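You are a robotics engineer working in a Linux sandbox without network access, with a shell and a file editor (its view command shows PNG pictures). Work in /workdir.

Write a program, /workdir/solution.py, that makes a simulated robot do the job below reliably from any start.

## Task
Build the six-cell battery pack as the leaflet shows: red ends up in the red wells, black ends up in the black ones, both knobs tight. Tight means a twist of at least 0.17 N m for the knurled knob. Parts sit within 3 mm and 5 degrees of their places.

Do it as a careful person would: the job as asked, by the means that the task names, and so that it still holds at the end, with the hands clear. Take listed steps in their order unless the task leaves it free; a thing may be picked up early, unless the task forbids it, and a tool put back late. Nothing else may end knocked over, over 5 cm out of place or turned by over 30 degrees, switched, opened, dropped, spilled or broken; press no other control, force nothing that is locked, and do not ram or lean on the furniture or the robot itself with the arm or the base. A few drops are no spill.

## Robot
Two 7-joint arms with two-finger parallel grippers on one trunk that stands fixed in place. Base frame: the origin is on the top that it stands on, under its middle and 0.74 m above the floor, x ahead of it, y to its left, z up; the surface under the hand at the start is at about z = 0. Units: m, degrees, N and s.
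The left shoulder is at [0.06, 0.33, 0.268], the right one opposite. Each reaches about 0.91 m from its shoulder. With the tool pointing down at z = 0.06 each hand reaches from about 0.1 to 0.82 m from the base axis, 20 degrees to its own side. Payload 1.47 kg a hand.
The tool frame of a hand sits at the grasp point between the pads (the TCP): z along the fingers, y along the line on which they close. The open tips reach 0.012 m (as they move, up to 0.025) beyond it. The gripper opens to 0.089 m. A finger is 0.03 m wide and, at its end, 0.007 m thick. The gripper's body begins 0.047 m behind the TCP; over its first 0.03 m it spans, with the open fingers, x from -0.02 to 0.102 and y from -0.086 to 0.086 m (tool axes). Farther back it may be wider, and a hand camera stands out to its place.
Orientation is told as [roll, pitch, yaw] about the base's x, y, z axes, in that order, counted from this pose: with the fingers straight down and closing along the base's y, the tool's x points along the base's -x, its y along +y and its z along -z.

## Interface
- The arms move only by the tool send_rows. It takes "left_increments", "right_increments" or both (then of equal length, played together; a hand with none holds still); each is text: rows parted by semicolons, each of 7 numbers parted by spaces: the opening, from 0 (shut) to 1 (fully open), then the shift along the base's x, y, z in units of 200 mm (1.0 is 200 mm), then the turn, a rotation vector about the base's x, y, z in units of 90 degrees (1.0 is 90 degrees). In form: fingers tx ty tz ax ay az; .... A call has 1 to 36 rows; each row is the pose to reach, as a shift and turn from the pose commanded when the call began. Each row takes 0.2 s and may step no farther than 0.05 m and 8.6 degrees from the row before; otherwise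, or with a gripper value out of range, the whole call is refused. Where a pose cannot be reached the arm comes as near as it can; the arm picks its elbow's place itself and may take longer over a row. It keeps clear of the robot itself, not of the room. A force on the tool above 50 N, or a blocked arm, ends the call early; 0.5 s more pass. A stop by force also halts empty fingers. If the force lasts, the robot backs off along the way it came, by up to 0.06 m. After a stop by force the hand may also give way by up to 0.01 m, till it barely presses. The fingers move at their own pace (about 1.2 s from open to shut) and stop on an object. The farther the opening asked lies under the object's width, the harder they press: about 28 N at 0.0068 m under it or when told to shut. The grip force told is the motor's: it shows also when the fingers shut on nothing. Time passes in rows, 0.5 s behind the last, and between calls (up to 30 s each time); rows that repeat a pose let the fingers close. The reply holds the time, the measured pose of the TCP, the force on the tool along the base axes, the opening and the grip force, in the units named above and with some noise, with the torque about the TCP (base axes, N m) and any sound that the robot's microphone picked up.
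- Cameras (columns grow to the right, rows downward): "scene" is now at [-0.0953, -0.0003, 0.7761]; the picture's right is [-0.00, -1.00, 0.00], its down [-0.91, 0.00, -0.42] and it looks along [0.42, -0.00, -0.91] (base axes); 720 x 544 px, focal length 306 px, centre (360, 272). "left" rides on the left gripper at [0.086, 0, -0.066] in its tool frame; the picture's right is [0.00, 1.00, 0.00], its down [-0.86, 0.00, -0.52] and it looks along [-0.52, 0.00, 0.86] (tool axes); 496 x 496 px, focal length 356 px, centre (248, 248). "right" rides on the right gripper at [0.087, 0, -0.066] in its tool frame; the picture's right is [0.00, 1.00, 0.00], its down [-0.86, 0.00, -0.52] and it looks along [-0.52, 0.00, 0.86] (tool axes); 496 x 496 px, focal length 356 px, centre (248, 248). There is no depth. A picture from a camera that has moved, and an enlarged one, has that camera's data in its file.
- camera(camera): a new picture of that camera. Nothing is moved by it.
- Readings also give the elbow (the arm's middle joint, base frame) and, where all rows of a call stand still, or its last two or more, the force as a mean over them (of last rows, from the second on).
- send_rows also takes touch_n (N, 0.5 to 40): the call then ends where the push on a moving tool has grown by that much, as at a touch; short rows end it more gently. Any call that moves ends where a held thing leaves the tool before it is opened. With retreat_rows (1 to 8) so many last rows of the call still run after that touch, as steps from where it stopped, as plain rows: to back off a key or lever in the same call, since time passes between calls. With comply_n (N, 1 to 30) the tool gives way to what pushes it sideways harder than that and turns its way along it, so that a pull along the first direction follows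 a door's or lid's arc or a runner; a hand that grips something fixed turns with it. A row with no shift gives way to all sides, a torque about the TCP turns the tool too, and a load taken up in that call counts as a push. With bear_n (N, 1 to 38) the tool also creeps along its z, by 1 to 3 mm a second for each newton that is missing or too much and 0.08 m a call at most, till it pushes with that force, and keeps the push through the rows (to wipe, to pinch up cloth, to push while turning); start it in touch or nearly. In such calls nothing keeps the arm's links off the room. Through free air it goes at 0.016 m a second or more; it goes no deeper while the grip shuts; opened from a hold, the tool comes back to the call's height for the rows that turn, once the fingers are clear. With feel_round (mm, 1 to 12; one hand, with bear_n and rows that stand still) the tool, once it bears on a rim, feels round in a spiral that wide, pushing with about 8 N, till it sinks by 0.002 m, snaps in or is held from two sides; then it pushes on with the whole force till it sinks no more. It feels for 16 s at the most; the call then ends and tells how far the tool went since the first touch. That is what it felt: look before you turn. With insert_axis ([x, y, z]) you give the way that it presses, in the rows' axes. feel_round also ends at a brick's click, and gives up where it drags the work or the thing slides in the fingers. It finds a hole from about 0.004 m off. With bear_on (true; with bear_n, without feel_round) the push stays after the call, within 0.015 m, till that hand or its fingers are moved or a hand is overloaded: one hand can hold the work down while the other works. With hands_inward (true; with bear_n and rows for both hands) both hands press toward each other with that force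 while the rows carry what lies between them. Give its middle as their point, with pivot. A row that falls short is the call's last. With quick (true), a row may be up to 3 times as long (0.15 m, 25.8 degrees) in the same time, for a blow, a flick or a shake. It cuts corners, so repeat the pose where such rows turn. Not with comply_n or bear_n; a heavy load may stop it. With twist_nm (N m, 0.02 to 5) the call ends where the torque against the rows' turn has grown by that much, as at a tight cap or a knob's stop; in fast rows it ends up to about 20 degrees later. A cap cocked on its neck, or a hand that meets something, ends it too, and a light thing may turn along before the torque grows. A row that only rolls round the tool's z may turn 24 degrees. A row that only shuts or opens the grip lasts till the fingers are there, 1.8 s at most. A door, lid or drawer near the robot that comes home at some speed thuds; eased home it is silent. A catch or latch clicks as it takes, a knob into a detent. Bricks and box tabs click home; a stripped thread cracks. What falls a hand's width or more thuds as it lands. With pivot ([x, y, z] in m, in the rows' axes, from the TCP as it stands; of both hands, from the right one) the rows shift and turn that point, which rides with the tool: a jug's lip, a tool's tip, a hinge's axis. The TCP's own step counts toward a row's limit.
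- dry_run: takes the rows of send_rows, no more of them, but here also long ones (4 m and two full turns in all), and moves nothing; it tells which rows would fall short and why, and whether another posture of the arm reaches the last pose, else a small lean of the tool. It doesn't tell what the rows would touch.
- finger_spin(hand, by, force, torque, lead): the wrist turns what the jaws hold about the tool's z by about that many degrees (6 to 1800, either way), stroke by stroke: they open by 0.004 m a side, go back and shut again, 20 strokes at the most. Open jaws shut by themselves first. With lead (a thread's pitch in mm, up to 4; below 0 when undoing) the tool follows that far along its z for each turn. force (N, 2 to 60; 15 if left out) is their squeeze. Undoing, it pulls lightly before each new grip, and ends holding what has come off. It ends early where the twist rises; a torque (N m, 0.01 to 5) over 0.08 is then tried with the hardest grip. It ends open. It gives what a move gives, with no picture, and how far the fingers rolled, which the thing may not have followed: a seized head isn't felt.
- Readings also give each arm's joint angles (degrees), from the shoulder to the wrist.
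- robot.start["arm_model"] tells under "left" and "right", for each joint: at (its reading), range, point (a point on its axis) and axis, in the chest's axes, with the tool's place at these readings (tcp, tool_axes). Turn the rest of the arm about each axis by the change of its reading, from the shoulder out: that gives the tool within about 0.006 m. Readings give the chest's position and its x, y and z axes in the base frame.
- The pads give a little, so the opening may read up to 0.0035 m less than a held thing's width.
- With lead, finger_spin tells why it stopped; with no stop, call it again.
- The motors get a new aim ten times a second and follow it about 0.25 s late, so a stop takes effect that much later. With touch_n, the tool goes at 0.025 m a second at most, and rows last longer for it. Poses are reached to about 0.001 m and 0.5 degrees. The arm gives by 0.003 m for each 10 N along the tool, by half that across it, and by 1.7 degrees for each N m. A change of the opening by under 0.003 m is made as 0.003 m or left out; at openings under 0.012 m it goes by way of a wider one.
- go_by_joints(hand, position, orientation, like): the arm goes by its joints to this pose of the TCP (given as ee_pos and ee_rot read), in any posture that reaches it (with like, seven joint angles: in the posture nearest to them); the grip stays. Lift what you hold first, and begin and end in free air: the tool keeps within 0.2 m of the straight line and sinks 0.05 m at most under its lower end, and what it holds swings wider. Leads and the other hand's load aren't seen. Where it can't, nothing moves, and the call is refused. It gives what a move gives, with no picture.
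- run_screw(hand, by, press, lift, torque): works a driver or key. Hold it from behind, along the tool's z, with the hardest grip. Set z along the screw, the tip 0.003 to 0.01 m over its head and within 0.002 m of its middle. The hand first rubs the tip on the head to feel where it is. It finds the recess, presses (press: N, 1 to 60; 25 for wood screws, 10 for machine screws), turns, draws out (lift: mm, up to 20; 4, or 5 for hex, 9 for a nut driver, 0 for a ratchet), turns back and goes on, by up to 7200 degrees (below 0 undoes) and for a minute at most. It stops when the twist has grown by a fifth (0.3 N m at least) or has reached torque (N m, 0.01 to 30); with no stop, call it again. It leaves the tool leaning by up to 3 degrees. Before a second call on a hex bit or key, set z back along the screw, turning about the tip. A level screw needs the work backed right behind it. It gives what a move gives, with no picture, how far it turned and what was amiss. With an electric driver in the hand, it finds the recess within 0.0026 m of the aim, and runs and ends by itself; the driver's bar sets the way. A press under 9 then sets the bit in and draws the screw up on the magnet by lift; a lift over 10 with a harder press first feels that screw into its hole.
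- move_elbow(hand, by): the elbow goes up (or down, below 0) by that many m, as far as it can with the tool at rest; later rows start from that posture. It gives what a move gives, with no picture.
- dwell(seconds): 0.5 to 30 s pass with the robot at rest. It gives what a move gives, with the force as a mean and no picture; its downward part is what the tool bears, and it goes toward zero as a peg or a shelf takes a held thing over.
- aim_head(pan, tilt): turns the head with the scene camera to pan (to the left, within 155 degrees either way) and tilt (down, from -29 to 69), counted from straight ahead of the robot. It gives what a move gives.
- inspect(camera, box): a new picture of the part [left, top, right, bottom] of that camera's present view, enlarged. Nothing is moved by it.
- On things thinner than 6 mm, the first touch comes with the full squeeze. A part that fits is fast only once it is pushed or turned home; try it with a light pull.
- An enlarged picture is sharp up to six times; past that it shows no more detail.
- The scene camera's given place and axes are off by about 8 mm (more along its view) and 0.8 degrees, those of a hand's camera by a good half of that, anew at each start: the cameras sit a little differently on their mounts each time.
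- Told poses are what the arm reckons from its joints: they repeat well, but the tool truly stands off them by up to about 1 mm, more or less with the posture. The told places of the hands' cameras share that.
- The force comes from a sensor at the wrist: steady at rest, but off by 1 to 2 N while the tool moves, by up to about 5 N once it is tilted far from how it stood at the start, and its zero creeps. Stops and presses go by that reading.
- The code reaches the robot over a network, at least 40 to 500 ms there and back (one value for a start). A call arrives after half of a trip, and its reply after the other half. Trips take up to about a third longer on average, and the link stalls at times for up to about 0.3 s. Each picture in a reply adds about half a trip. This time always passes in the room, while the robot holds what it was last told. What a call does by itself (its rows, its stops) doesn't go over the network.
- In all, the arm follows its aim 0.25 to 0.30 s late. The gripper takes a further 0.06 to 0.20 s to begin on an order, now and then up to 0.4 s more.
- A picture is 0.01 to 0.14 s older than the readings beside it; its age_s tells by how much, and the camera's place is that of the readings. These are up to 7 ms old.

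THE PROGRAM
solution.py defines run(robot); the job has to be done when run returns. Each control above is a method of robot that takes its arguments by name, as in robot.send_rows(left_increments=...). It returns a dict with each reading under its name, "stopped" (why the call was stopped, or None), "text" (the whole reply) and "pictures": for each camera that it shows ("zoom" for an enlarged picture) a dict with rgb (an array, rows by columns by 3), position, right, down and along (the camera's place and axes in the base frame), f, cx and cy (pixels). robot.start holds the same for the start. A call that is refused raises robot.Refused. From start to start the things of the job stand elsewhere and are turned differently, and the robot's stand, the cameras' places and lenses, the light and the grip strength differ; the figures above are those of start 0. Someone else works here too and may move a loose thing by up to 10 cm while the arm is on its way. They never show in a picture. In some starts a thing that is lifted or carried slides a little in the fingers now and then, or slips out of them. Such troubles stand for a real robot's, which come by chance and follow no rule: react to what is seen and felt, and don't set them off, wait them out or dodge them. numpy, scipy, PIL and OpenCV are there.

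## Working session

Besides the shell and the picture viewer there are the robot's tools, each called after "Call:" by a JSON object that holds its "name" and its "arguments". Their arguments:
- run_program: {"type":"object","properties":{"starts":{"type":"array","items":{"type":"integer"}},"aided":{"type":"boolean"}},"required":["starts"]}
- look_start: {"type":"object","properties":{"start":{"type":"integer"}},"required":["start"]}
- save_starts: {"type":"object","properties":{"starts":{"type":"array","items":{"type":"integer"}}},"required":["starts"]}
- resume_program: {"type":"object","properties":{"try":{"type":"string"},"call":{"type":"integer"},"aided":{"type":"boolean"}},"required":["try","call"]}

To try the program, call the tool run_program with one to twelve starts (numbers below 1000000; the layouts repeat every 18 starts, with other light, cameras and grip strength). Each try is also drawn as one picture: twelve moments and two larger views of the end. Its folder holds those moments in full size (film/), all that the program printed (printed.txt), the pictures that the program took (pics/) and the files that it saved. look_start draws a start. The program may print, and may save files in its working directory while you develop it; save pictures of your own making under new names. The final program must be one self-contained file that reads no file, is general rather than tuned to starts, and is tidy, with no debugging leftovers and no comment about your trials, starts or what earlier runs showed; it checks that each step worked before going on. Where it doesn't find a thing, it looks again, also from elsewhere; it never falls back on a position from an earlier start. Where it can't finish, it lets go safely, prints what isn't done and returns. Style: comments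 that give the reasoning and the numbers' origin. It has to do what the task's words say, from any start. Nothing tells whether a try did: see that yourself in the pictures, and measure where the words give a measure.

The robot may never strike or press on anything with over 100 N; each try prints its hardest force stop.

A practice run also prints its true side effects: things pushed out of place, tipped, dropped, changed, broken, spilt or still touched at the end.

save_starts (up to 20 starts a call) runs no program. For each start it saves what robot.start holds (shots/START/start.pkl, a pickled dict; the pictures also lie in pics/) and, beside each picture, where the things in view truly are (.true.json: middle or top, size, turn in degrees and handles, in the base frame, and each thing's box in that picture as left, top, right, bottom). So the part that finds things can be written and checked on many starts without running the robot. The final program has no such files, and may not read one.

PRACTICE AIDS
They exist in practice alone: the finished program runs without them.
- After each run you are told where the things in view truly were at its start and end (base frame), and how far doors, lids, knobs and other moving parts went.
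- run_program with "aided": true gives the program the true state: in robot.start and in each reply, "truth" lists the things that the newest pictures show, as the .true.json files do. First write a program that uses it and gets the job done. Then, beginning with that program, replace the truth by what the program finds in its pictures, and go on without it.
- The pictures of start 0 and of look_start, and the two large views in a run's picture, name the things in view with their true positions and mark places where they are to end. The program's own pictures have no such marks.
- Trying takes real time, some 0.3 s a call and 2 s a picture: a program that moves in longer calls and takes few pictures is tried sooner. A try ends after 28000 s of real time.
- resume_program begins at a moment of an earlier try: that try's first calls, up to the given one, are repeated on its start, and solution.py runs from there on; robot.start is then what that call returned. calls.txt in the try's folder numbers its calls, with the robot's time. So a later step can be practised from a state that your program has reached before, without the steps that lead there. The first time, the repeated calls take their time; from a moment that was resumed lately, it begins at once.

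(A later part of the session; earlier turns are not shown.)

```bash
cd /workdir; cat src/75_handle.py src/80_job.py
```

```text
# ---------------------------------------------------------------- taking and putting

CREEP = 0.005  # m/s: the arm stops 0.25 s late and gives 0.3 mm per N, so a touch at this speed ends 4 N harder
# Offsets at which a part that does not go in is tried again, the nearest first: mm along x and y, and degrees.
SEARCH = sorted(itertools.product(range(-2, 3), range(-2, 3), (0, -0.5, 0.5)),
                key=lambda s: np.hypot(s[0], s[1]) + 2.4 * abs(s[2]))
TIGHT, TIGHT_ENOUGH = 0.25, 0.2  # N m: the task asks for 0.17, and the wrist's sensor is off by a few hundredths
LEAD = 0.8 * MM  # M5
ON_PACK = (4, 3, 2, 1), (0.5 * MM, 0.5 * MM, 5 * MM, 2, 2, 2)  # for confirm(): wells and studs fix all but the height


class Handler(Station):
    """Takes parts, measures them in the fingers, and puts them down."""

    def __init__(self, robot):
        super().__init__(robot)
        self.pushed = []  # where a part lay, and which way it was pushed

    def confirm(self, hand, part, reaches, firm):
        """The part where one more picture shows it, close to where it should be; None if it is not there."""
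        view = hand.look(part.middle, part.kind.size + 0.05)
        view.blockers = self.world.blockers(part, part.middle)
        T, score = fit(part.kind.shape, part.pose, [view], reaches, firm)
        DEV.log("confirm", DEV.D(T, part.pose), "%.2f" % score)  # DEV
        return Part(part.kind, T, score) if score > SURE else None

    def pick(self, part, grip):
        hand, kind = grip.hand, part.kind
        hand.asked = grip.opening
        self.travel(hand, shifted(part.pose @ grip.tool, grip.way_out))
        # A last look from here: the part may have been moved, and the arm errs here as it will at the grip.
        lean = 1e-3 if np.abs(part.pose[2, :3]).max() > 0.9999 else 1
        seen = self.confirm(hand, part, (3, 2, 1.2, 0.8), (3 * MM, 3 * MM, 0.3 * MM, lean, lean, 2))
        if seen is None or apart(seen.pose, part.pose)[0] > 4 * MM:
            raise Trouble(f"the {kind.name} has moved")
        goal = seen.pose @ grip.tool
        hand.settle(shifted(goal, grip.way_out))
        hover = hand.pose
        if not hand.feel(-grip.way_out, 0.015, 3.5):
            hand.settle(goal, tip_reach(grip.width) * Z, 0.02)
            hand.fingers(0)
        # The pads give by up to 3.5 mm.
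        if hand.asked or not -4.5 * MM < hand.opening - grip.width < 2 * MM:
            hand.fingers(grip.opening)
            hand.go(hover, 0.04)
            hand.missed.append(goal)
            raise Trouble(f"the fingers did not close on the {kind.name}")
        self.world.loose.remove(part)
        # Closing has drawn the part to the middle and squared it to the pads.
        held = inv(hand.pose) @ seen.pose
        R = swing(held[:3, :3] @ grip.tool[:3, 1], Y) @ held[:3, :3]
        hand.load, hand.width = Part(kind, pose(R, held[:3, 3] * [1, 0, 1])), grip.width
        hand.shift(np.linalg.norm(grip.way_out) * Z)  # straight up, as it may hang on a post
        self.weigh_up(hand)

    def weigh_up(self, hand):
        """Measures where the held part sits in the fingers, and whether it has slid since the last look."""
        load = hand.load
        view = hand.look(apply(hand.pose, load.middle), load.kind.size + 0.04).seen_from_tool()
        # The pads fix the part along their y, and about their x and z; it can only slide between them.
        T, score = fit(load.kind.shape, load.pose, [view], (1.5, 1, 0.7), (0.7 * MM, 0.2 * MM, 0.3 * MM, 0.3, 0.7, 0.3))
        tries = [fit(load.kind.shape, shifted(load.pose, view.down * by * MM), [view], (4, 3, 2, 1.2, 0.7),
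                     (1.5 * MM, 0.2 * MM, 3 * MM, 0.3, 6, 0.3)) for by in (0, 4, 8)]
        slid, better = max(tries, key=lambda t: t[1])
        DEV.held(load, T, score, slid, better)  # DEV
        if better > score + 0.1:
            T, score = slid, better
        if score < SURE or not hand.holds():
            raise Trouble(f"the {load.kind.name} does not sit in the fingers as it should")
        load.pose = T

    def let_go(self, hand, gap):
        """Opens the fingers by that much and draws them clear; returns the part, which is then a loose one."""
        part = Part(hand.load.kind, hand.pose @ hand.load.pose)
        hand.fingers(hand.width + gap)
        hand.load = None
        self.world.loose.append(part)
        hand.shift(way_clear(hand.pose[None], hand.width, part)[0], 0.03)
        return part

    def carry(self, hand, target, height):
        """Brings the held part to that height over the target, and sees how it sits in the fingers there."""
        self.travel(hand, shifted(target @ inv(hand.load.pose), height * Z))
        self.weigh_up(hand)

    def set_down(self, hand, target):
        """Lowers the held part at the target till it touches the board, and leaves it there."""
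        self.carry(hand, target, 15 * MM)
        hand.settle(shifted(target @ inv(hand.load.pose), 15 * MM * Z))
        hand.feel(-20 * MM * Z, CREEP, 2.5)
        DEV.log("set down at", DEV.D(hand.pose @ hand.load.pose, target))  # DEV
        self.let_go(hand, 2 * LET_GO)

    def put_aside(self, hand):
        """Gets rid of the held part after a trouble, when it may hang from the fingers otherwise than is thought."""
        held = Part(hand.load.kind, hand.pose @ hand.load.pose)
        if not self.world.on_stud(held):  # there its thread may have taken, and it would lift the pack
            grip, R = Grip(inv(hand.load.pose), hand.width, 0), held.pose[:3, :3]
            grip.hand = hand
            spots = (free_spot(held.kind, turned, grip, self.world) for turned in (squared(R), R))
            goal = next((target @ grip.tool for cost, target in spots if np.isfinite(cost)), None)
            if goal is None:
                raise Trouble(f"there is no room to set the {held.kind.name} down")
            high = CRUISE + 0.06  # room for a plate that hangs by its end
            hand.rise(high)
            self.travel(hand, pose(goal[:3, :3], (*goal[:2, 3], high)))
            hand.feel((goal[2, 3] - 5 * MM - high) * Z, CREEP, 2.5)
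        self.let_go(hand, 2 * LET_GO)

    def sight_pack(self, hand):
        """The carrier's pose as this arm, in this posture, reckons it."""
        world = self.world
        view = hand.look(world.carrier[:3, 3] + (world.top - DECK) / 2 * Z, 0.17)
        view.blockers = world.blockers(CARRIER, world.carrier[:3, 3]) + view.held
        T, score = fit(CARRIER, world.carrier, [view], (2.5, 1.5, 1, 0.7), (2 * MM, 2 * MM, 0.3 * MM, 0.01, 0.01, 1))
        DEV.log("carrier", DEV.D(T, world.carrier), "%.2f" % score)  # DEV
        return T if score > SURE else world.carrier

    def line_up(self, hand, seat, target):
        """Brings the held part to 3 mm over the mouth of its seat; returns the tool's pose with the part seated."""
        world, kind, load = self.world, seat.kind, hand.load
        entry = max(seat.mouth, world.top - target[2, 3] + kind.half[2] if kind is CELL else 0)
        end = -seat.up * kind.half[2] * Z  # the end that goes in first
        self.carry(hand, target, entry + 10 * MM)
        if entry > seat.mouth + 10 * MM:  # it passes between other cells, 4 mm from each
            hand.settle(shifted(target @ inv(load.pose), (entry + 5 * MM) * Z), apply(load.pose, end))
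            if hand.feel((seat.mouth + 3 * MM - entry) * Z, 0.02, 3.5):
                raise Trouble(f"the {kind.name} met something above its place")
            self.weigh_up(hand)
        goal = self.sight_pack(hand) @ inv(world.carrier) @ target @ inv(load.pose)
        hand.settle(shifted(goal, (seat.mouth + 3 * MM) * Z), apply(load.pose, end), 0.02)
        DEV.log("miss", (apply(hand.pose @ load.pose, end) - apply(goal @ load.pose, end))[:2] / MM, DEV.D(hand.pose, goal))  # DEV
        return goal

    def insert(self, hand, seat, target):
        """Lowers the held part into its seat, as far as the fingers have room; feels for the way where it catches."""
        goal = self.line_up(hand, seat, target)
        short = release_height(seat.kind, (target @ inv(hand.load.pose))[None], hand.width, self.world.solids())[0][0]
        first, free = hand.pose, hand.force
        at, untried = SEARCH[0], [s for s in SEARCH[1:] if not (seat.kind.round and s[2])]
        for _ in range(24):
            hand.feel((goal[2, 3] + (short or -3 * MM) - hand.pose[2, 3]) * Z, CREEP)
            DEV.log("peck", at, "short %d left %.1f" % (short / MM, (hand.pose[2, 3] - goal[2, 3]) / MM), DEV.D(hand.pose, first))  # DEV
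            if hand.pose[2, 3] - goal[2, 3] < short + min(2.5 * MM, seat.mouth / 2):
                return
            # Press with about 6 N: a chamfer then leads the part in, or at least tells which way to go.
            hand.shift(-2 * MM * Z, CREEP)
            push = hand.force - free
            DEV.log("press", push, np.array(hand.read("moment")) * 100)  # DEV
            if push[2] > 2.5:
                hint = (*np.add(at[:2], np.round(unit(push[:2]))), at[2])
                at = untried.pop(untried.index(hint) if np.hypot(*push[:2]) > 0.8 and hint in untried else 0)
                hand.shift(4 * MM * Z, 0.02)
                hand.go(pose(turn(Z, at[2]) @ first[:3, :3], (*first[:2, 3] + np.array(at[:2]) * MM, hand.pose[2, 3])))
        raise Trouble(f"the {seat.kind.name} does not go in")

    def start_thread(self, hand, seat, target):
        """Sets the held knob on its stud and turns it till a light pull shows that the thread has taken."""
        self.line_up(hand, seat, target)
        first = hand.pose
        for at in [s for s in SEARCH if not s[2]][:9]:
            hand.settle(shifted(first, np.array(at) * MM), speed=0.02)
            above, free = hand.pose, hand.force
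            if not hand.feel(-8 * MM * Z, CREEP):
                raise Trouble("the knob missed its stud")
            hand.shift(-1 * MM * Z, CREEP)
            DEV.log("stud", at, DEV.D(hand.pose @ hand.load.pose, target), hand.force - free)  # DEV
            angles = np.arange(7, min(300, hand.chain.wind(hand.read("joint angles")[6]) - 15), 7)
            turns = [hand.load.pose @ pose(turn(Z, -a)) @ inv(hand.load.pose) for a in angles]
            if hand.play([hand.pose @ T for T in turns]):
                raise Trouble("the knob jams on its stud")
            DEV.log("turned", angles[-1], hand.force - free)  # DEV
            # Each millimetre pulls with about 3 N more; twice that would lift the pack's end.
            for _ in range(5):
                hand.shift(MM * Z, CREEP)
                DEV.log("pull", free[2] - hand.force[2])  # DEV
                if free[2] - hand.force[2] > 2:
                    hand.shift(-MM * Z, CREEP)
                    return
            hand.play([above @ T for T in turns[::-1]])
        raise Trouble("the knob's thread does not take")

    def screw_on(self, hand, seat, target):
        """Screws the held knob onto its stud; returns it as a loose part, still to be checked."""
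        self.start_thread(hand, seat, target)
        knob, hand.load = Part(KNOB, hand.pose @ hand.load.pose), None
        self.world.loose.append(knob)
        self.run_down(hand, knob.middle)
        hand.shift(20 * MM * Z)
        return knob

    def run_down(self, hand, axis):
        """Spins the knob between the fingers till it is tight; `axis` is a point on its stud."""
        slips = []
        for _ in range(10):  # it has six turns to go
            stop = hand.call("finger_spin", hand=hand.side, by=720, force=20, torque=TIGHT, lead=LEAD / MM)["stopped"]
            hand.asked = hand.opening
            if stop:
                # Weak fingers slip round the knob before TIGHT is reached; the reply tells at what twist.
                slips += [float(twist) for twist in re.findall(r"about (\d+\.\d+) N m", stop)]
                if "rose to the torque" in stop or len(slips) > 1 and max(slips) >= TIGHT_ENOUGH:
                    return
                if not 0 < len(slips) < 3:
                    raise Trouble(f"the knob could not be turned: {stop}")
            # The strokes leave the tool leaning by a degree or so.
            hand.settle(pose(upright(heading(hand.pose[:3, 0])), (*axis[:2], hand.pose[2, 3])), speed=0.02)
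        raise Trouble("the knob does not get tight")

    def tighten(self, knob):
        """Takes a knob that is already on its stud and runs it down."""
        world = self.world
        plans = takeable(grips(knob, 1, True), knob, self.hands, world)
        if not plans:
            raise Trouble("the knob on the stud cannot be reached")
        grip = plans[0]
        hand, hand.asked = grip.hand, grip.opening
        self.travel(hand, shifted(knob.pose @ grip.tool, grip.way_out))
        seen = self.confirm(hand, knob, *ON_PACK)
        if seen is None:
            raise Trouble("the knob is not on its stud")
        hand.settle(shifted(levelled(seen.pose, seen.middle[2]) @ grip.tool, grip.way_out))
        if hand.feel(-grip.way_out, 0.015, 3.5):
            raise Trouble("a finger met something beside the knob")
        self.run_down(hand, seen.middle)
        hand.shift(grip.way_out)

    def nudge(self, part):
        """Pushes a part that the fingers cannot get round; a push that did not move it is not tried twice."""
        for hand, tool, slide in pushes(part, self.hands, self.world)[:150]:
            push = np.append(part.middle, 20 * MM * unit(slide))
            if any(np.linalg.norm(push - done) < 8 * MM for done in self.pushed) or alike(tool[None], hand.missed):
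                continue
            self.make_way(hand)
            if self.rehearse(hand, 0, [(tool, None), (shifted(tool, slide), None)]) is None:
                break
            hand.missed.append(tool)
        else:
            self.pushed.clear()
            raise Trouble(f"the {part.kind.name} cannot be taken where it lies")
        self.pushed.append(push)
        hand.asked = 0
        self.travel(hand, shifted(tool, 20 * MM * Z))
        hand.settle(shifted(tool, 20 * MM * Z))
        if not hand.feel(-20 * MM * Z, CREEP):
            hand.feel(slide, 0.01, 10)
            DEV.log("nudged", slide / MM, hand.force)  # DEV
            hand.shift(-3 * MM * unit(slide))
        hand.shift(25 * MM * Z)
        self.survey()
# ---------------------------------------------------------------- the job

class Job(Handler):
    """Builds the pack step by step, checks each part, and starts afresh from a look after any trouble."""

    def __init__(self, robot):
        super().__init__(robot)
        self.steps = []
        self.tight = False
        self.in_work = None  # the part last chosen
        self.vexing = []     # places where a part gave trouble; others are tried first

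    def leaflet(self):
        """The leaflet's steps in its order, each a list of seats. Heights in mm over the carrier's top face."""
        cells = [[Seat(f"the cell in well {k + 1}", CELL, WELLS[k], 13, 22, flip=not red)
                  for k in range(6) if self.red_wells[k] == red] for red in (True, False)]
        return cells + [[Seat("the grid", GRID, (0, 0), 44.5, 38)],
                        [Seat(f"bridge {k + 1}", BRIDGE, ((k - 1) * PITCH, 0), 54.5, 3) for k in range(3)],
                        [Seat("the cover", COVER, (0, 0), 65.5, 15)],
                        [Seat(f"knob {k + 1}", KNOB, POSTS[k], 77, 5) for k in range(2)]]

    def choose(self, seat):
        """The loose part to see to next: one on or by the pack, else the one that lies most as the seat wants it."""
        world = self.world
        if not any(part.kind is seat.kind for part in world.loose):
            self.search(seat.kind)
        parts = [part for part in world.loose if part.kind is seat.kind]
        if not parts:
            raise NotFound(f"no {seat.kind.name} was found")
        return max(parts, key=lambda part: 9 * world.over_pack(part.middle, 0.03) + seat.up * part.pose[2, 2]
                   - 0.5 * sum(np.linalg.norm(part.middle - place) < 0.02 for place in self.vexing))

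    def in_reach(self, plans, part):
        """The first of the planned grips that the robot itself says it can carry out."""
        known = {hand: len(hand.missed) for hand in self.hands}
        for grip in plans:
            hand, stops = grip.hand, np.array([part.pose @ grip.tool, grip.target @ grip.tool])
            if not alike(stops, hand.missed[known[hand]:]).any():
                self.make_way(hand)
                miss = self.rehearse(hand, grip.opening, zip(stops, (None, Part(part.kind, inv(grip.tool)))))
                if miss is None:
                    return grip
                hand.missed.append(miss)
        return None

    def accept(self, part, seats):
        """Counts the part as built in if it sits in one of the seats."""
        for seat in seats:
            if seat.holds(part, self.world.carrier):
                self.world.loose.remove(part)
                self.world.built.append(part)
                seat.part = part
                for hand in self.hands:
                    hand.missed.clear()
                DEV.log("DONE", seat.name, DEV.P(inv(self.world.carrier) @ part.pose))  # DEV
                return True
        return False

    def advance(self, seats):
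        """Moves one part: into the first of these empty seats, or to where it can be taken for that."""
        world, seat = self.world, seats[0]
        self.in_work = self.choose(seat)
        part = self.examine(self.in_work)
        if self.accept(part, seats):
            return
        if world.on_stud(part):
            self.tighten(part)
            return
        grip = self.in_reach(straight_in(part, seat, self.hands, world), part)
        if grip is None:
            self.stage(part, seat)
            return
        DEV.log("DIRECT", DEV.G(grip, part))  # DEV
        hand = grip.hand
        self.pick(part, grip)
        if seat.kind is KNOB:
            part = self.screw_on(hand, seat, grip.target)
        else:
            self.insert(hand, seat, grip.target)
            part = self.let_go(hand, LET_GO)
        part.pose = grip.target
        seen = self.confirm(hand, part, *ON_PACK)
        if seen:
            part.pose = seen.pose
            self.accept(part, seats)

    def stage(self, part, seat):
        """Sets a part that cannot go straight in down on the board, better turned or with more room round it."""
        # As a last resort the hand feels its way down close to an arm's foot, or where a leaflet may stand.
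        plans = (by_way_of_board(part, seat, self.hands, self.world, daring) for daring in (False, True))
        grip = self.in_reach(itertools.chain.from_iterable(plans), part)
        if grip is None:
            # What an arm reaches depends on the posture it comes from, so next time every grip gets a new chance.
            for hand in self.hands:
                hand.missed.clear()
            self.nudge(part)
            return
        DEV.log("STAGE", DEV.G(grip, part))  # DEV
        self.pick(part, grip)
        self.set_down(grip.hand, grip.target)

    def review(self, seats):
        """Looks at the pack from two sides; a part that is not in its seat counts as a loose one again."""
        world = self.world
        views = self.look_round(Part(GRID, shifted(world.carrier, (world.top - DECK) * Z)), 0.17)
        for seat in [seat for seat in seats if seat.part]:
            part = seat.part
            for view in views:
                view.blockers = world.blockers(part, part.middle)
            part.pose, score = fit(part.kind.shape, part.pose, views, (3, 2, 1.5, 1), (3 * MM,) * 3 + (3,) * 3)
            DEV.log("review", seat.name, DEV.P(inv(world.carrier) @ part.pose), "%.2f" % score)  # DEV
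            if score < SURE or not seat.holds(part, world.carrier):
                world.built.remove(part)
                world.loose.append(part)
                seat.part = None

    def free_hands(self):
        """Sets down what a hand still holds."""
        for hand in self.hands:
            if hand.holds():
                try:
                    self.put_aside(hand)
                except OutOfReach:
                    self.park(hand)
                    self.put_aside(hand)
            hand.load = None

    def recover(self):
        """Frees the hands after a trouble, looks for what has fallen, and looks over the table again."""
        if self.in_work:
            self.vexing.append(self.in_work.middle)
        fallen = [(hand.load.kind, hand.pose[:3, 3]) for hand in self.hands if hand.load and not hand.holds()]
        self.free_hands()
        for kind, place in fallen:
            self.world.missing[kind].append(place)
            self.rummage(kind, place)
        self.survey()

    def do_step(self, step):
        # A part may take a push, two turns by way of the board and its insertion; the rest is for troubles.
        upset, tries = False, 6 * len(step) + 16
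        self.survey()
        while tries > 0:
            tries -= 1
            seats = [seat for seat in step if seat.part is None]
            try:
                if upset:
                    self.recover()
                    upset = False
                if seats:
                    self.advance(seats)
                    continue
                self.review(step)
                if all(seat.part for seat in step):
                    return
            except Trouble as trouble:
                print(f"Trying again: {trouble}.")
                DEV.trouble(trouble)  # DEV
                upset = True
                if isinstance(trouble, NotFound):  # the whole table has been searched
                    tries -= 7
        raise Trouble(f"a {step[0].kind.name} could not be put in")

    def build(self):
        carrier = retry(self.find_kit)
        for hand in self.hands:
            retry(self.true_hand, hand, hand is self.hands[0])
        retry(self.true_head, carrier)
        self.steps = self.leaflet()
        for step in self.steps:
            self.do_step(step)
        # Tightening one knob takes load off the other, so each is tried once more.
        for seat in self.steps[-1]:
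            retry(self.tighten, seat.part)
        self.tight = True
        DEV.end(self)  # DEV

    def finish(self):
        """Leaves the hands empty and clear, and tells what is not done."""
        for action in (self.free_hands, *(functools.partial(self.park, hand) for hand in self.hands)):
            try:
                retry(action)
            except Trouble as trouble:
                print(f"While clearing the hands: {trouble}.")
        missing = [seat.name for step in self.steps for seat in step if seat.part is None]
        if self.tight and not missing:
            print("The pack is built and both knobs are tight.")
        else:
            print("Not done:", ", ".join(missing) or ("the last check of the knobs" if self.steps else "the whole pack"))


def retry(action, *arguments):
    """Tries the action up to three times."""
    for _ in range(2):
        try:
            return action(*arguments)
        except Trouble as trouble:
            print(f"Trying again: {trouble}.")
            DEV.trouble(trouble)  # DEV
    return action(*arguments)


def run(robot):
    job = Job(robot)
    try:
        job.build()
    except Trouble as trouble:
        print(f"Stopped: {trouble}.")
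        DEV.log("GAVE UP", trouble)  # DEV
    job.finish()
```

```bash
cd /workdir; grep -v "^.......    \.[0-9]* " runs/034_start76/log.txt | cut -c1-220 | head -120
```

```text
   0.0 DONE the cell in well 1 (-25.4 -12.4 13.5|y29.8 t0.3)
   0.0 DONE the cell in well 4 (-0.4 12.7 13.8|y134.9 t0.1)
   0.0 DONE the cell in well 5 (24.7 -12.3 13.5|y-90.0 t0.1)
   0.0 DONE the cell in well 2 (-25.3 12.1 13.2|y-60.0 t179.5)
   0.0 DONE the cell in well 3 (-0.8 -12.9 13.3|y89.9 t179.5)
   0.0 DONE the cell in well 6 (24.0 11.9 13.3|y60.0 t179.2)
2023.4 hole 1.00
2023.4 hole 0.99
2023.4 survey gr(343.5 -22.1 77.6|y35.6 t45.5) co(299.2 -131.3 21.6|y-90.3 t0.0) br(272.8 -227.9 18.0|y5.8 t0.0) br(233.1 -6.0 18.3|y92.4 t0.0) kn(264.5 156.3 18.6|y0.0 t0.0) kn(334.6 124.7 18.7|y-0.3 t0.0) br(330.6 -303
2058.1 TROUBLE the grid is not where it was seen
2069.9 hole 1.01
2069.9 hole 0.99
2069.9 survey co(299.2 -131.3 21.6|y-90.3 t0.0) br(272.8 -227.9 18.0|y5.8 t0.0) br(233.1 -6.0 18.3|y92.4 t0.0) kn(264.5 156.4 18.6|y0.2 t0.0) kn(334.5 124.7 18.8|y-0.4 t0.0) br(330.6 -303.4 10.5|y-103.6 t51.1)
2069.9 hole 1.01
2069.9 hole 0.98
2069.9 survey co(299.2 -131.3 21.6|y-90.3 t0.0) br(272.8 -227.9 18.0|y5.8 t0.0) br(233.2 -6.0 18.2|y92.4 t0.0) kn(264.5 156.4 18.6|y0.1 t0.0) kn(334.5 124.6 18.8|y-0.5 t0.0) br(330.6 -303.4 10.5|y-103.6 t51.1)
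2126.0 rummage grid [343.5 -22.1  77.6] ('(353.2 -50.9 39.2|y78.7 t60.5)', '0.93')
2142.9 examined grid (353.1 -51.2 38.5|y78.7 t60.3) 0.93 was (353.2 -50.9 39.2|y78.7 t60.5)
2142.9 STAGE grid r c10.5 w14 gap6 at[15.  0. 43.] lean+8/+29 yaw83 -> (398 18 t89) lean+9/+0 yaw89
2152.7 confirm d[0.2 0.2 0. ] r[0.  0.1 0.2] 0.77
2160.3 held d[-0.3  0.  -0.2] r[-0.  -0.2  0.1] 1.00 | loose d[-0.2 -0.  -0.5] r[-0.  -0.   0.1] 0.97
2170.5 held d[-0.1 -0.  -0.2] r[-0. -0.  0.] 0.94 | loose d[ 0.3 -0.  -1. ] r[-0.  1.  0.] 0.96
2176.4 set down at d[ 0.5 -0.7 -0.7] r[-0.   0.1 -0.2]
2188.1 examined grid (398.5 18.2 38.9|y-90.1 t90.0) 0.93 was (398.9 17.9 38.3|y89.8 t90.1)
2202.9 STAGE grid l c7.7 w14 gap6 at[ 0.  0. 38.] lean+0/+0 yaw-90 -> (398 58 t89) lean+0/+0 yaw-59
2214.1 confirm d[-1.6 -1.8 -0.1] r[-0.  -0.  -0.4] 0.97
2221.9 held d[-0.3  0.1  0.2] r[ 0.   0.1 -0.1] 0.85 | loose d[-0.5  0.   0.9] r[-0.  -0.5 -0.1] 0.88
2229.3 held d[-0.1  0.   0.2] r[-0.   0.1 -0. ] 0.87 | loose d[-0.3 -0.   1.1] r[-0.1 -0.2 -0. ] 0.94
2233.9 set down at d[-0.3 -0.5 -0.3] r[-0.2 -0.1  0.2]
2245.8 examined grid (398.1 57.8 38.5|y-59.8 t90.0) 0.98 was (398.4 58.1 38.7|y-59.8 t90.0)
2258.4 STAGE grid l c7.9 w14 gap6 at[ 0.  0. 32.] lean+0/+0 yaw-59 -> (398 78 t89) lean+0/+0 yaw-59
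2268.6 confirm d[ 0.3  0.5 -0.1] r[-0.  -0.   0.1] 0.93
2275.7 held d[ 0.1 -0.   0.2] r[-0.1  0.3  0. ] 0.83 | loose d[-0.  -0.   0.9] r[-0.1 -0.3  0. ] 0.86
2281.6 held d[-0.1 -0.   0.1] r[-0.1 -0.1  0. ] 0.83 | loose d[-0.1 -0.   0.8] r[-0.1 -0.8  0. ] 0.86
2287.5 set down at d[-0.3 -0.1 -0.9] r[ 0.3 -0.  -0.2]
2316.6 examined grid (398.5 77.9 38.5|y-60.1 t90.0) 0.98 was (398.4 78.5 38.1|y-60.2 t90.2)
2316.6 hole 1.00
2316.6 STAGE grid l c7.9 w14 gap6 at[ 0.  0. 32.] lean+0/+0 yaw-60 -> (398 78 t89) lean+0/+0 yaw-59
2327.9 confirm d[ 0.2  0.5 -0.1] r[-0.   0.   0.1] 0.92
2335.0 held d[ 0.  -0.   0.2] r[-0.1  0.2  0.1] 0.82 | loose d[-0.1 -0.   1.1] r[-0.1 -0.6  0. ] 0.85
2340.9 held d[-0.1 -0.1  0.1] r[-0.1 -0.1  0.1] 0.81 | loose d[-0.1 -0.1  0.5] r[-0.1 -0.6  0.1] 0.85
2345.8 set down at d[-0.5  0.5 -0.4] r[ 0.3  0.1 -0.2]
2358.8 examined grid (397.9 78.7 38.5|y-60.1 t90.0) 0.98 was (398.2 79.1 38.6|y-60.2 t90.1)
2358.8 hole 1.00
2369.8 STAGE grid l c7.9 w14 gap6 at[-0.  0. 32.] lean+0/+0 yaw-60 -> (398 78 t89) lean+0/+0 yaw-59
2379.0 confirm d[ 0.   0.3 -0.1] r[-0.   0.   0.1] 0.90
2385.9 held d[-0.   0.   0.2] r[-0.  0.  0.] 0.73 | loose d[-0.2 -0.   1.6] r[-0.  -0.6  0. ] 0.86
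2391.9 held d[ 0.  -0.  -0.1] r[-0.  0.  0.] 0.87 | loose d[ 0.  -0.  -0.1] r[-0.   0.1  0. ] 0.87
2398.0 set down at d[ 0.5  0.8 -1.7] r[ 0.1  0.3 -0.1]
2409.8 examined grid (399.0 78.2 38.5|y-60.0 t90.0) 0.98 was (399.3 79.4 37.3|y-60.1 t89.8)
2409.8 hole 1.01
2409.8 STAGE grid l c7.9 w14 gap6 at[ 0.  0. 32.] lean+0/+0 yaw-60 -> (398 78 t89) lean+0/+0 yaw-59
2421.1 confirm d[-0.1  0.6 -0.1] r[-0.   0.   0.1] 0.90
2429.4 held d[ 0.  -0.   0.2] r[-0.   0.3  0.1] 0.82 | loose d[-0.1 -0.   1.1] r[-0.1 -0.4  0.1] 0.85
2435.2 held d[-0.1 -0.   0.1] r[-0.1 -0.2  0. ] 0.84 | loose d[-0.2 -0.1  0.7] r[-0.1 -0.6  0. ] 0.83
2440.1 set down at d[ 0.2 -0.4 -0.6] r[ 0.2  0.2 -0.1]
2453.3 examined grid (398.5 77.4 38.5|y-60.0 t90.0) 0.98 was (399.0 78.2 38.4|y-60.1 t89.9)
2453.3 hole 1.00
2465.2 STAGE grid l c7.9 w14 gap6 at[ 0.  0. 32.] lean+0/+0 yaw-60 -> (398 78 t89) lean+0/+0 yaw-59
2474.9 confirm d[ 0.2  0.4 -0.1] r[-0.   0.   0.1] 0.91
2482.9 held d[-0.2 -0.   0.2] r[-0.   0.2  0.1] 0.78 | loose d[-0.5 -0.   1.3] r[-0.1 -0.7  0.1] 0.87
2488.8 held d[-0.1 -0.   0.1] r[-0.  -0.1  0. ] 0.82 | loose d[-0.2 -0.1  1. ] r[-0.  -0.8  0. ] 0.86
2494.8 set down at d[ 0.1  0.6 -0.7] r[-0.1  0.   0.1]
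2507.0 examined grid (398.3 78.3 38.5|y-59.8 t90.0) 0.99 was (398.9 79.2 38.3|y-59.9 t89.9)
2507.0 hole 1.01
2507.0 STAGE grid l c7.9 w14 gap6 at[-0.  0. 32.] lean+0/+0 yaw-59 -> (398 78 t89) lean+0/+0 yaw-59
2518.5 confirm d[ 0.2  0.6 -0.1] r[-0.   0.   0.1] 0.90
2526.7 held d[ 0.1 -0.   0.2] r[-0.   0.3  0.1] 0.73 | loose d[-0.1 -0.   1.3] r[-0.1 -0.5  0.1] 0.85
2532.8 held d[-0. -0. -0.] r[-0. -0.  0.] 0.85 | loose d[-0.  -0.   0.1] r[-0.  -0.1  0. ] 0.83
2537.8 set down at d[ 0.4  0.  -1.1] r[-0.   0.3 -0.2]
2549.9 examined grid (398.8 77.7 38.5|y-60.1 t90.0) 0.99 was (399.2 78.6 37.9|y-60.2 t89.8)
2549.9 hole 1.01
2549.9 STAGE grid l c7.9 w14 gap6 at[ 0.  0. 32.] lean+0/+0 yaw-60 -> (398 78 t89) lean+0/+0 yaw-59
2561.3 confirm d[ 0.2  0.3 -0.1] r[-0.   0.   0.1] 0.93
2568.4 held d[-0.3  0.   0.2] r[0.  0.2 0.1] 0.70 | loose d[-0.5 -0.   1.4] r[-0.  -0.7  0.1] 0.83
2574.3 held d[-0. -0. -0.] r[-0.  0.  0.] 0.87 | loose d[-0.  -0.  -0.1] r[-0.   0.1  0. ] 0.85
2580.5 set down at d[ 0.1 -0.8 -1.6] r[ 0.2 -0.2 -0. ]
2593.7 examined grid (398.7 77.6 38.5|y-60.1 t90.0) 0.98 was (398.8 77.8 37.4|y-60.0 t90.2)
2593.7 hole 1.00
2604.9 STAGE grid l c7.9 w14 gap6 at[ 0.  0. 32.] lean+0/+0 yaw-60 -> (398 78 t89) lean+0/+0 yaw-59
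2614.8 confirm d[ 0.1  0.7 -0.1] r[-0.   0.   0.1] 0.89
2621.7 held d[-0.1  0.   0.2] r[0.  0.1 0.1] 0.66 | loose d[-0.3 -0.   1.4] r[ 0.1 -0.5  0.1] 0.83
2627.6 held d[-0.1 -0.  -0. ] r[ 0.  0. -0.] 0.85 | loose d[-0.1 -0.1  0.1] r[ 0. -0. -0.] 0.85
2633.8 set down at d[-0.1  1.  -1.6] r[ 0.   0.2 -0. ]
2646.1 examined grid (398.9 77.6 38.5|y-60.2 t90.0) 0.99 was (398.7 79.6 37.4|y-60.0 t89.9)
2646.1 hole 1.00
2646.1 STAGE grid l c7.9 w14 gap6 at[ 0.  0. 32.] lean+0/+0 yaw-60 -> (398 78 t89) lean+0/+0 yaw-59
2657.7 confirm d[-0.2  0.9 -0.1] r[-0.   0.   0.1] 0.92
2665.9 held d[-0.2 -0.   0.2] r[-0.1  0.2  0. ] 0.81 | loose d[-0.4 -0.   1.1] r[-0.1 -0.5 -0. ] 0.83
2671.8 held d[-0.1 -0.   0.1] r[-0.  -0.1  0.1] 0.81 | loose d[-0.1 -0.   0.7] r[-0.1 -0.8  0. ] 0.86
2676.7 set down at d[ 0.6 -0.2 -0.8] r[ 0.3 -0.1 -0.2]
2689.7 examined grid (399.0 78.0 38.5|y-60.1 t90.0) 0.98 was (399.4 78.4 38.2|y-60.2 t90.3)
2689.7 hole 1.00
2702.0 STAGE grid l c7.9 w14 gap6 at[-0.  0. 32.] lean+0/+0 yaw-60 -> (398 78 t89) lean+0/+0 yaw-59
2711.9 confirm d[ 0.2  0.6 -0.1] r[-0.   0.   0.1] 0.91
2720.3 held d[-0.3  0.   0.1] r[0.  0.1 0. ] 0.61 | loose d[-0.5 -0.   1.6] r[ 0.1 -0.7  0. ] 0.85
2726.4 held d[-0. -0. -0.] r[ 0.1 -0.  -0. ] 0.87 | loose d[-0.  -0.1 -0.1] r[0.1 0.  0. ] 0.87
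2732.6 set down at d[ 0.1 -0.2 -1.6] r[ 0.   0.1 -0.1]
2744.9 examined grid (398.9 78.0 38.5|y-60.2 t90.0) 0.99 was (398.9 78.4 37.4|y-60.1 t90.0)
2744.9 hole 1.00
2757.0 STAGE grid l c7.9 w14 gap6 at[-0.  0. 32.] lean+0/+0 yaw-60 -> (398 78 t89) lean+0/+0 yaw-59
2766.9 confirm d[ 0.4  0.5 -0.1] r[-0.   0.   0.1] 0.91
2776.3 held d[0.2 0.  0.2] r[-0.   0.3  0.1] 0.80 | loose d[ 0.  -0.   1.3] r[-0.  -0.6  0.1] 0.83
2782.3 held d[-0.  -0.   0.1] r[-0.  -0.1  0. ] 0.82 | loose d[-0.1 -0.1  0.9] r[-0.  -0.7  0. ] 0.83
2789.3 set down at d[-0.  -0.  -0.7] r[-0.2  0.   0.1]
2818.9 examined grid (398.2 78.2 38.5|y-59.9 t90.0) 0.98 was (398.8 78.6 38.3|y-59.9 t89.9)
2818.9 hole 1.01
2818.9 STAGE grid l c7.9 w14 gap6 at[-0.  0. 32.] lean+0/+0 yaw-59 -> (398 78 t89) lean+0/+0 yaw-59
2830.3 confirm d[ 0.2  0.4 -0.1] r[-0.   0.   0.1] 0.91
2838.6 held d[-0.2 -0.   0.2] r[-0.1  0.2  0. ] 0.81 | loose d[-0.4 -0.1  1. ] r[-0.2 -0.6  0. ] 0.86
2840.3 TROUBLE the left arm was stopped on its way: stopped in row 4 (left hand): the held thing left the tool; the commanded pose is now the measured one
2856.6 rummage grid [398.3  79.  153. ] ('(374.0 61.0 32.0|y121.1 t32.2)', '0.90')
2876.8 hole 1.00
2876.8 hole 0.99
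2876.8 survey co(299.0 -131.2 21.9|y-90.2 t0.0) gr(365.3 60.3 43.1|y117.7 t86.4) br(272.8 -227.9 18.0|y5.8 t0.0) br(233.1 -6.0 18.2|y92.4 t0.0) kn(264.5 156.3 18.6|y0.0 t0.0) kn(334.7 124.6 18.9|y-1.1 t0.0) br(330.6 -303
2896.2 examined grid (373.8 60.9 31.8|y121.1 t31.9) 0.89 was (365.3 60.3 43.1|y117.7 t86.4)
2896.2 hole 1.02
2907.3 DIRECT grid l c8.1 w54 gap3 at[ 0.  0. 24.] lean+0/+31 yaw-58 -> (318 19 t0) lean+0/+0 yaw-90
2919.1 confirm d[ 0.2 -0.1 -0.3] r[-0.1 -0.5  0.3] 0.94
2926.9 held d[-0.2  0.1  0.2] r[ 0.  -0.2  0. ] 0.89 | loose d[-0.4  0.1  0.5] r[ 0.  -0.3  0. ] 0.86
```

```bash
cd /workdir; cat src/40_shapes.py src/55_world.py
```

```text
# ---------------------------------------------------------------- the kit and the gripper
# Sizes in mm, from the task's text and from outlines fitted to close pictures of the parts.

PITCH = 25 * MM                    # between wells
WELLS = [(i * PITCH, j * PITCH) for i in (-1, 0, 1) for j in (-0.5, 0.5)]
POSTS = [(-48 * MM, 0), (48 * MM, 0)]
DECK = 38 * MM                     # the carrier's top face over the table
BOARD = 12 * MM                    # the board's top over the table
STUD = 76 * MM                     # each post's tip over the carrier's top face
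# Kit axes: origin in the middle of the carrier's top face, x along it to the robot's right, y away.
RINGS = [(-145, 15), (-205, 15), (-265, 15), (-120, 85), (-180, 85), (-240, 85)]
PINS = [(-165, -54), (-235, -54)]
CAMERA = pose(turn(Y, -31.15) @ np.array([[0, -1, 0], [1, 0, 0], [0, 0, 1.0]]), (86.5 * MM, 0, -66.1 * MM))
OPEN = 88.8 * MM
FOREARM = 58 * MM  # the radius kept free round the forearm and the wrist
LET_GO = 5 * MM    # opening by this much more than a part's width frees it


def body(points, tint=None):
    return Piece(np.asarray(points) * MM, tint)


def mark(points, tint, facing=Z):
    return Piece(np.asarray(points) * MM, tint, facing)


def tip_reach(opening):
    """How far the finger tips reach beyond the TCP: they ride on 55 mm links."""
    return 12.5 * MM + np.sqrt(0.055 ** 2 - (opening / 2 - 8.8 * MM) ** 2) - 42.0 * MM


def finger_shape(opening):
    def plate(half_width, low, high, sides, corner):
        p = slab(half_width, (high - low) / 2, sides, corner)
        return np.column_stack([p[:, 0], p[:, 2], p[:, 1] + (low + high) / 2])

    tip, gap = tip_reach(opening) / MM, opening / 2 / MM
    shape = []
    for s in (-1, 1):
        shape += [body(plate(14.6, tip - 38.5, tip - 1.3, [s * gap, s * (gap + 2.05)], 2.8), "dark"),
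                  body(plate(15.75, tip - 39.5, tip, [s * (gap + 2.05), s * (gap + 6.95)], 3.7), "dark"),
                  body(plate(7.6, tip - 45, tip - 7.1, [s * (gap + 6), s * (gap + 14)], 7), "dark"),
                  body(block((-17, s * (gap + 1), tip - 80), (17, s * (gap + 24), tip - 38)))]
    return shape


CARRIER = [mark(slab(56, 27, [0], 8), "light"), body(slab(55.5, 26.5, [-26, -0.5], 8))]
CARRIER += [body(block((-69, -8, -24), (-56, 8, -12)))]  # the amber tab
CARRIER += [mark(ring(12.3, 0, np.array(well) / MM), "dark") for well in WELLS]
for _x in (-48, 48):
    CARRIER += [body(lathe([(5, 0), (5, 37)], (_x, 0), 12)), body(lathe([(3, 37), (3, 76)], (_x, 0), 12))]
BOARD_SHAPE = [body(block((-310, -90, -38), (310, 150, -26)), "gold"),
               body(block((-310, 142, -26), (310, 150, -4)), "gold")]
RING_SHAPE = [body(lathe([(14.3, -26), (14.3, -14)], at, 16)) for at in RINGS]


class Kind:
    """A sort of part: its look (main body first), its half sizes, and the ways in which it may come to rest.

    A stance is an axis of the part, a lean about it, and the span and step of the headings worth trying.
    A part that has fallen may also lean on something, by its side or by its end, near one of the angles in `leans`.
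    """

    def __init__(self, name, count, shape, half, round_, stances, leans=()):
        self.name, self.count, self.shape, self.round = name, count, shape, round_
        self.half = np.array(half) * MM
        self.size = 2 * np.linalg.norm(self.half[1:] if round_ else self.half)
        self.points = np.vstack([piece.points for piece in shape])
        self.stances, self.leans = (
            [turn(Z, yaw) @ turn(axis, lean) for axis, lean, span, step in ways for yaw in range(0, span, step)]
            for ways in (stances, itertools.product([X] if round_ else [X, Y], leans, [360], [15])))

    def depth(self, R):
        """How far the part reaches below its middle when it is turned like this."""
        return -(self.points @ R[2]).min()

    def foot(self, T):
        """Where the part bears on what is under it: its lowest point if it leans, else its middle."""
        return T[:3, 3] if is_level(T[:3, :3]) else apply(T, self.points[np.argmin(self.points @ T[2, :3])])


CELL = Kind("cell", 6, [
    body(lathe([(10.5, -23.1), (10.5, 20.9)]), "teal"),
    body(lathe([(10.5, 20.9), (10.5, 33.3), (9.8, 34.05)]), "red"),
    body(lathe([(10.5, -23.1), (10.5, -34.3), (9.8, -35)]), "dark"),
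    body(lathe([(4.5, 34), (4.5, 35)], n=12)), mark(ring(8.65, -35.05), "light", -Z)], (10.5, 10.5, 35), True,
    [(X, 0, 1, 1), (X, 180, 1, 1), (X, 90, 360, 12), (X, 45, 360, 30), (X, 135, 360, 30)], range(10, 180, 20))
GRID = Kind("grid", 1, [body(slab(56, 27, [-7, 7], 8), "red")]
            + [mark(ring(11.1, 7, np.array(well) / MM), "dark") for well in WELLS]
            + [mark(ring(3, 7, (x, 0)), "dark") for x in (-48, 48)], (56, 27, 7), False,
            [(X, 0, 180, 6), (X, 88, 360, 12)], range(15, 90, 20))
BRIDGE = Kind("bridge", 3, [
    body(np.vstack([slab(10.9, 23.3, [-1.2, 5.1], 1.4), slab(10.5, 22.9, [-2.2, 6.1], 1),
                    slab(9.5, 21.9, [-2.6, 6.5])]), "blue"),
    mark(slab(4, 17.9, [6.5]), "red")]
    + [body(lathe([(9.7, -2.6), (9.7, -4.8), (8.2, -6.5)], (0, y)), "red") for y in (-12.5, 12.5)],
    (11, 23.5, 6.5), False,
    [(X, 0, 180, 12), (X, 180, 180, 12), (X, 30, 360, 20), (Y, 45, 360, 15), (Y, 90, 360, 15), (Y, 135, 360, 20)],
    range(15, 180, 30))
COVER = Kind("cover", 1, [body(slab(55.8, 26.9, [-5, 5], 8), "dark"),
                          mark(slab(33, 14.75, [5]) - [0, 6.25, 0], "light"),
                          mark(slab(33.2, 6.4, [5]) + [0, 14.8, 0], "teal")]
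             + [mark(ring(3, z, (x, 0)), "dark", Z * np.sign(z)) for x in (-48, 48) for z in (-5, 5)],
             (55.8, 26.9, 5), False, [(X, 0, 360, 6), (X, 180, 180, 6)], [*range(15, 170, 20), -15, -35, -55])
KNOB = Kind("knob", 2, [body(lathe([(10.9, -6.5), (12.4, -5), (12.4, 5.4), (11.4, 6.5)]), "gold")],
            (12.4, 12.4, 6.5), True, [(X, 0, 1, 1), (X, 45, 360, 30), (X, 90, 180, 20)])
KINDS = (COVER, GRID, CELL, BRIDGE, KNOB)  # the big ones first: they hide the small ones
# ---------------------------------------------------------------- what stands where

class Part:
    def __init__(self, kind, T, score=1.0):
        self.kind, self.pose, self.score = kind, T, score

    @property
    def middle(self):
        return self.pose[:3, 3]

    @property
    def tilt(self):
        return angle(self.pose[:3, 2], Z)

    def solid(self):
        return Solid(self.pose, self.kind.half, self.kind.round)


class Solid:
    """A box, or a cylinder about its z axis, to keep clear of."""

    def __init__(self, T, half, round_=False):
        self.back, self.half, self.round = inv(T), np.asarray(half, float), round_

    def distance(self, points):
        q = np.abs(apply(self.back, points))
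        if self.round:
            q = np.stack([np.hypot(q[..., 0], q[..., 1]), q[..., 2]], -1) - self.half[1:]
        else:
            q = q - self.half
        return np.linalg.norm(np.maximum(q, 0), axis=-1) + np.minimum(q.max(-1), 0)


def solid(T, low, high, round_=False):
    """The solid between two corners, given in mm in the axes of T."""
    low, high = np.array(low) * MM, np.array(high) * MM
    return Solid(T @ pose(None, (low + high) / 2), np.abs(high - low) / 2, round_)


def pillar(T, at, radius, low, high):
    return solid(T, (at[0] - radius, at[1] - radius, low), (at[0] + radius, at[1] + radius, high), True)


def feet(shoulders, margin):
    """The arms' feet and their shoulders' housings, with a margin in mm."""
    return [pillar(np.eye(4), at / MM, radius + margin, low, high)
            for at in shoulders for radius, low, high in ((63, 0, 205), (98, 205, 335))]


def skin(low, high, step):
    """Points on the faces of a box, in mm."""
    axes = [np.linspace(a, b, int(np.ceil(abs(b - a) / step)) + 1) for a, b in zip(low, high)]
    p = np.stack(np.meshgrid(*axes, indexing="ij"), -1).reshape(-1, 3)
    return p[((p == low) | (p == high)).any(1)]


def gripper_boxes(opening):
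    """The gripper as boxes (mm, tool axes), each with the spacing of its test points."""
    tip, gap = tip_reach(opening) / MM, opening / 2 / MM
    boxes = [((-20, -54, -100), (20, 54, -47), 16), ((-30, -54, -150), (30, 54, -100), 20),
             ((-40, -40, -230), (40, 40, -150), 30), ((-44, -18, -92), (-22, 18, -60), 16),
             ((70, -13, -76), (102, 13, -47), 14), ((25, -5, -100), (75, 5, -68), 16)]
    for s in (-1, 1):
        boxes += [((-12.5, s * gap, tip - 3), (12.5, s * (gap + 7), tip), 3.6),
                  ((-15.8, s * gap, tip - 17), (15.8, s * (gap + 7), tip - 2.5), 4),
                  ((-15.8, s * gap, tip - 40), (15.8, s * (gap + 7), tip - 21), 8),
                  ((-7.6, s * (gap + 7), tip - 40), (7.6, s * (gap + 14), tip - 7), 8),
                  ((-14, s * (gap + 2), tip - 55), (14, s * (gap + 24), tip - 40), 14),
                  ((-12, s * (gap + 14), tip - 85), (12, s * (gap + 42), tip - 55), 16)]
    return boxes


class Cloud:
    """Test points on a body, and how much room each wants: more where they lie far apart."""

    def __init__(self, points, wants=0.0):
        self.points, self.wants = points, np.broadcast_to(wants, len(points))
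        clump = np.unique(np.floor(points / 0.04), axis=0, return_inverse=True)[1].ravel()
        self.clumps = [(points[clump == k], self.wants[clump == k]) for k in range(clump.max() + 1)]
        self.middles = np.array([p.mean(0) for p, _ in self.clumps])
        self.radii = np.array([(np.linalg.norm(p - p.mean(0), axis=1) + w).max() for p, w in self.clumps])

    def room(self, poses, solids, enough=12 * MM):
        """For each pose, the least room between the body and the solids, up to `enough`."""
        poses = np.asarray(poses).reshape(-1, 4, 4)
        room = np.full(len(poses), enough)
        turns, places = np.swapaxes(poses[:, :3, :3], 1, 2), poses[:, None, :3, 3]
        # Clumps of points are tested as balls first; only those near a solid are tested point by point.
        balls = self.middles @ turns + places
        for thing in solids:
            near = thing.distance(balls) - self.radii < room[:, None]
            for k in np.flatnonzero(near.any(0)):
                who, (points, wants) = np.flatnonzero(near[:, k] & (room > 0)), self.clumps[k]
                if len(who):
                    room[who] = np.minimum(room[who], (thing.distance(points @ turns[who] + places[who]) - wants).min(1))
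        return room


@functools.lru_cache(maxsize=64)
def gripper(*openings):
    """The space that the gripper takes at any of these openings."""
    boxes = {box for opening in openings for box in gripper_boxes(opening)}
    sets = [(skin(low, high, step), 0.3 * step if step > 8 else 0) for low, high, step in sorted(boxes)]
    return Cloud(np.vstack([p for p, _ in sets]) * MM, np.concatenate([np.full(len(p), r) for p, r in sets]) * MM)


@functools.lru_cache(maxsize=None)
def bulk(kind):
    """The space that a part takes."""
    points = skin(-kind.half / MM, kind.half / MM, 6) * MM
    if kind.round:
        across = np.linalg.norm(points[:, :2], axis=1, keepdims=True)
        points[:, :2] *= np.minimum(1, kind.half[0] / np.maximum(across, 1e-9))
    return Cloud(points)


class World:
    """The kit's board and carrier, the loose parts, and those that are built in."""

    def __init__(self, board, shoulders):
        self.board = board    # the kit's axes, as they lie on the board
        self.carrier = board  # the carrier has a little play between its stops
        self.shoulders = shoulders
        self.feet = feet(shoulders, 17)  # the robot itself keeps its hands up to 17 mm off them
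        self.mast = solid(np.eye(4), (-105, -55, 0), (70, 55, 700))  # it carries the head
        self.leaflets = 158 * MM  # at the nearest, they stand 8 mm behind the board
        self.loose, self.built = [], []
        self.missing = {kind: [] for kind in KINDS}  # places where a part fell, or was not found at a close look

    def without(self, part, daring=False):
        """The world as it is without the part; if daring, also without the margins that are mostly not needed."""
        world = copy.copy(self)
        world.loose, world.built = ([p for p in parts if p is not part] for parts in (self.loose, self.built))
        if daring:  # the leaflets mostly stand 25 mm farther back than they may, and have gaps between them
            world.leaflets, world.feet = self.leaflets + 25 * MM, feet(self.shoulders, 2)
        return world

    def solids(self):
        """What a hand has to keep clear of: the table first, then the board, then the rest."""
        B, C = self.board, self.carrier
        out = [solid(np.eye(4), (-2000, -2000, -500), (2000, 2000, 0)),
               solid(B, (-310, -90, -60), (310, 150, -26)), solid(B, (-310, 142, -60), (310, 150, -4)),
               solid(C, (-56, -27, -60), (56, 27, 0)), solid(C, (-69, -8, -60), (-56, 8, -12)),
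               solid(C, (-61, -32, -60), (61, 32, -18)), solid(B, (115, -34, -60), (185, -6, -18)),  # the cover's block
               # Leaflets stand in a row behind the boards, 0.265 m high and leaning back by 28 degrees.
               solid(B @ pose(turn(X, -27), (0, self.leaflets, -DECK)), (-900, 0, -100), (900, 300, 305)),
               self.mast, *self.feet]
        out += [pillar(B, at, 14.3, -60, -14) for at in RINGS] + [pillar(B, at, 4, -60, -20) for at in PINS]
        for at in np.array(POSTS) / MM:
            out += [pillar(C, at, 4.5, 0, 37), pillar(C, at, 3, 0, 76)]
        return out + [part.solid() for part in self.loose + self.built]

    def blockers(self, but, near):
        """What may hide a part at that place from a camera."""
        out = [(piece, self.board, 0.5 * MM) for piece in RING_SHAPE]
        out += [(piece, self.board, -1.5 * MM) for piece in BOARD_SHAPE]
        if but is not CARRIER:
            out += [(piece, self.carrier, 0) for piece in CARRIER]
        out += [(piece, part.pose, 0) for part in self.loose + self.built if part is not but
                for piece in part.kind.shape]
        return [(piece, at, grow) for piece, at, grow in out if piece.planes is not None
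                and np.linalg.norm((apply(at, piece.middle) - near)[:2]) < piece.radius + 0.11]

    def all(self, kind):
        return [part for part in self.loose + self.built if part.kind is kind]

    def floor(self, point):
        """The height of the board or the table under a point."""
        x, y, _ = apply(inv(self.board), point)
        return BOARD if abs(x) < 0.31 and -0.09 < y < 0.15 else 0.0

    def within(self, point, span):
        """Whether the point lies between the robot and the leaflets, within `span` to either side."""
        x, y, _ = apply(inv(self.board), point)
        return abs(x) < span and y < 0.175 and point[0] > (0.085 if abs(point[1]) < 0.055 else 0.02)

    def is_new(self, part, span):
        """Whether the part lies within that span, and not where another of its kind is known to be."""
        return self.within(part.middle, span) and all(other.solid().distance(part.middle) > 3 * MM
                                                      for other in self.all(part.kind))

    def over_pack(self, point, margin=0.0):
        x, y, _ = apply(inv(self.carrier), point)
        return bool(abs(x) < 0.06 + margin and abs(y) < 0.032 + margin)

    def on_stud(self, part):
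        """Whether the part is a knob that sits upright on one of the studs, or just touches its tip."""
        x, y, z = apply(inv(self.carrier), part.middle)
        return (part.kind is KNOB and part.tilt < 8 and np.linalg.norm(np.subtract(POSTS, (x, y)), axis=1).min() < 3 * MM
                and STUD - 2 * MM < z < STUD + KNOB.half[2] + MM)

    @property
    def top(self):
        """The height of the pack so far."""
        return max([DECK] + [part.middle[2] + part.kind.half[2] for part in self.built])
```

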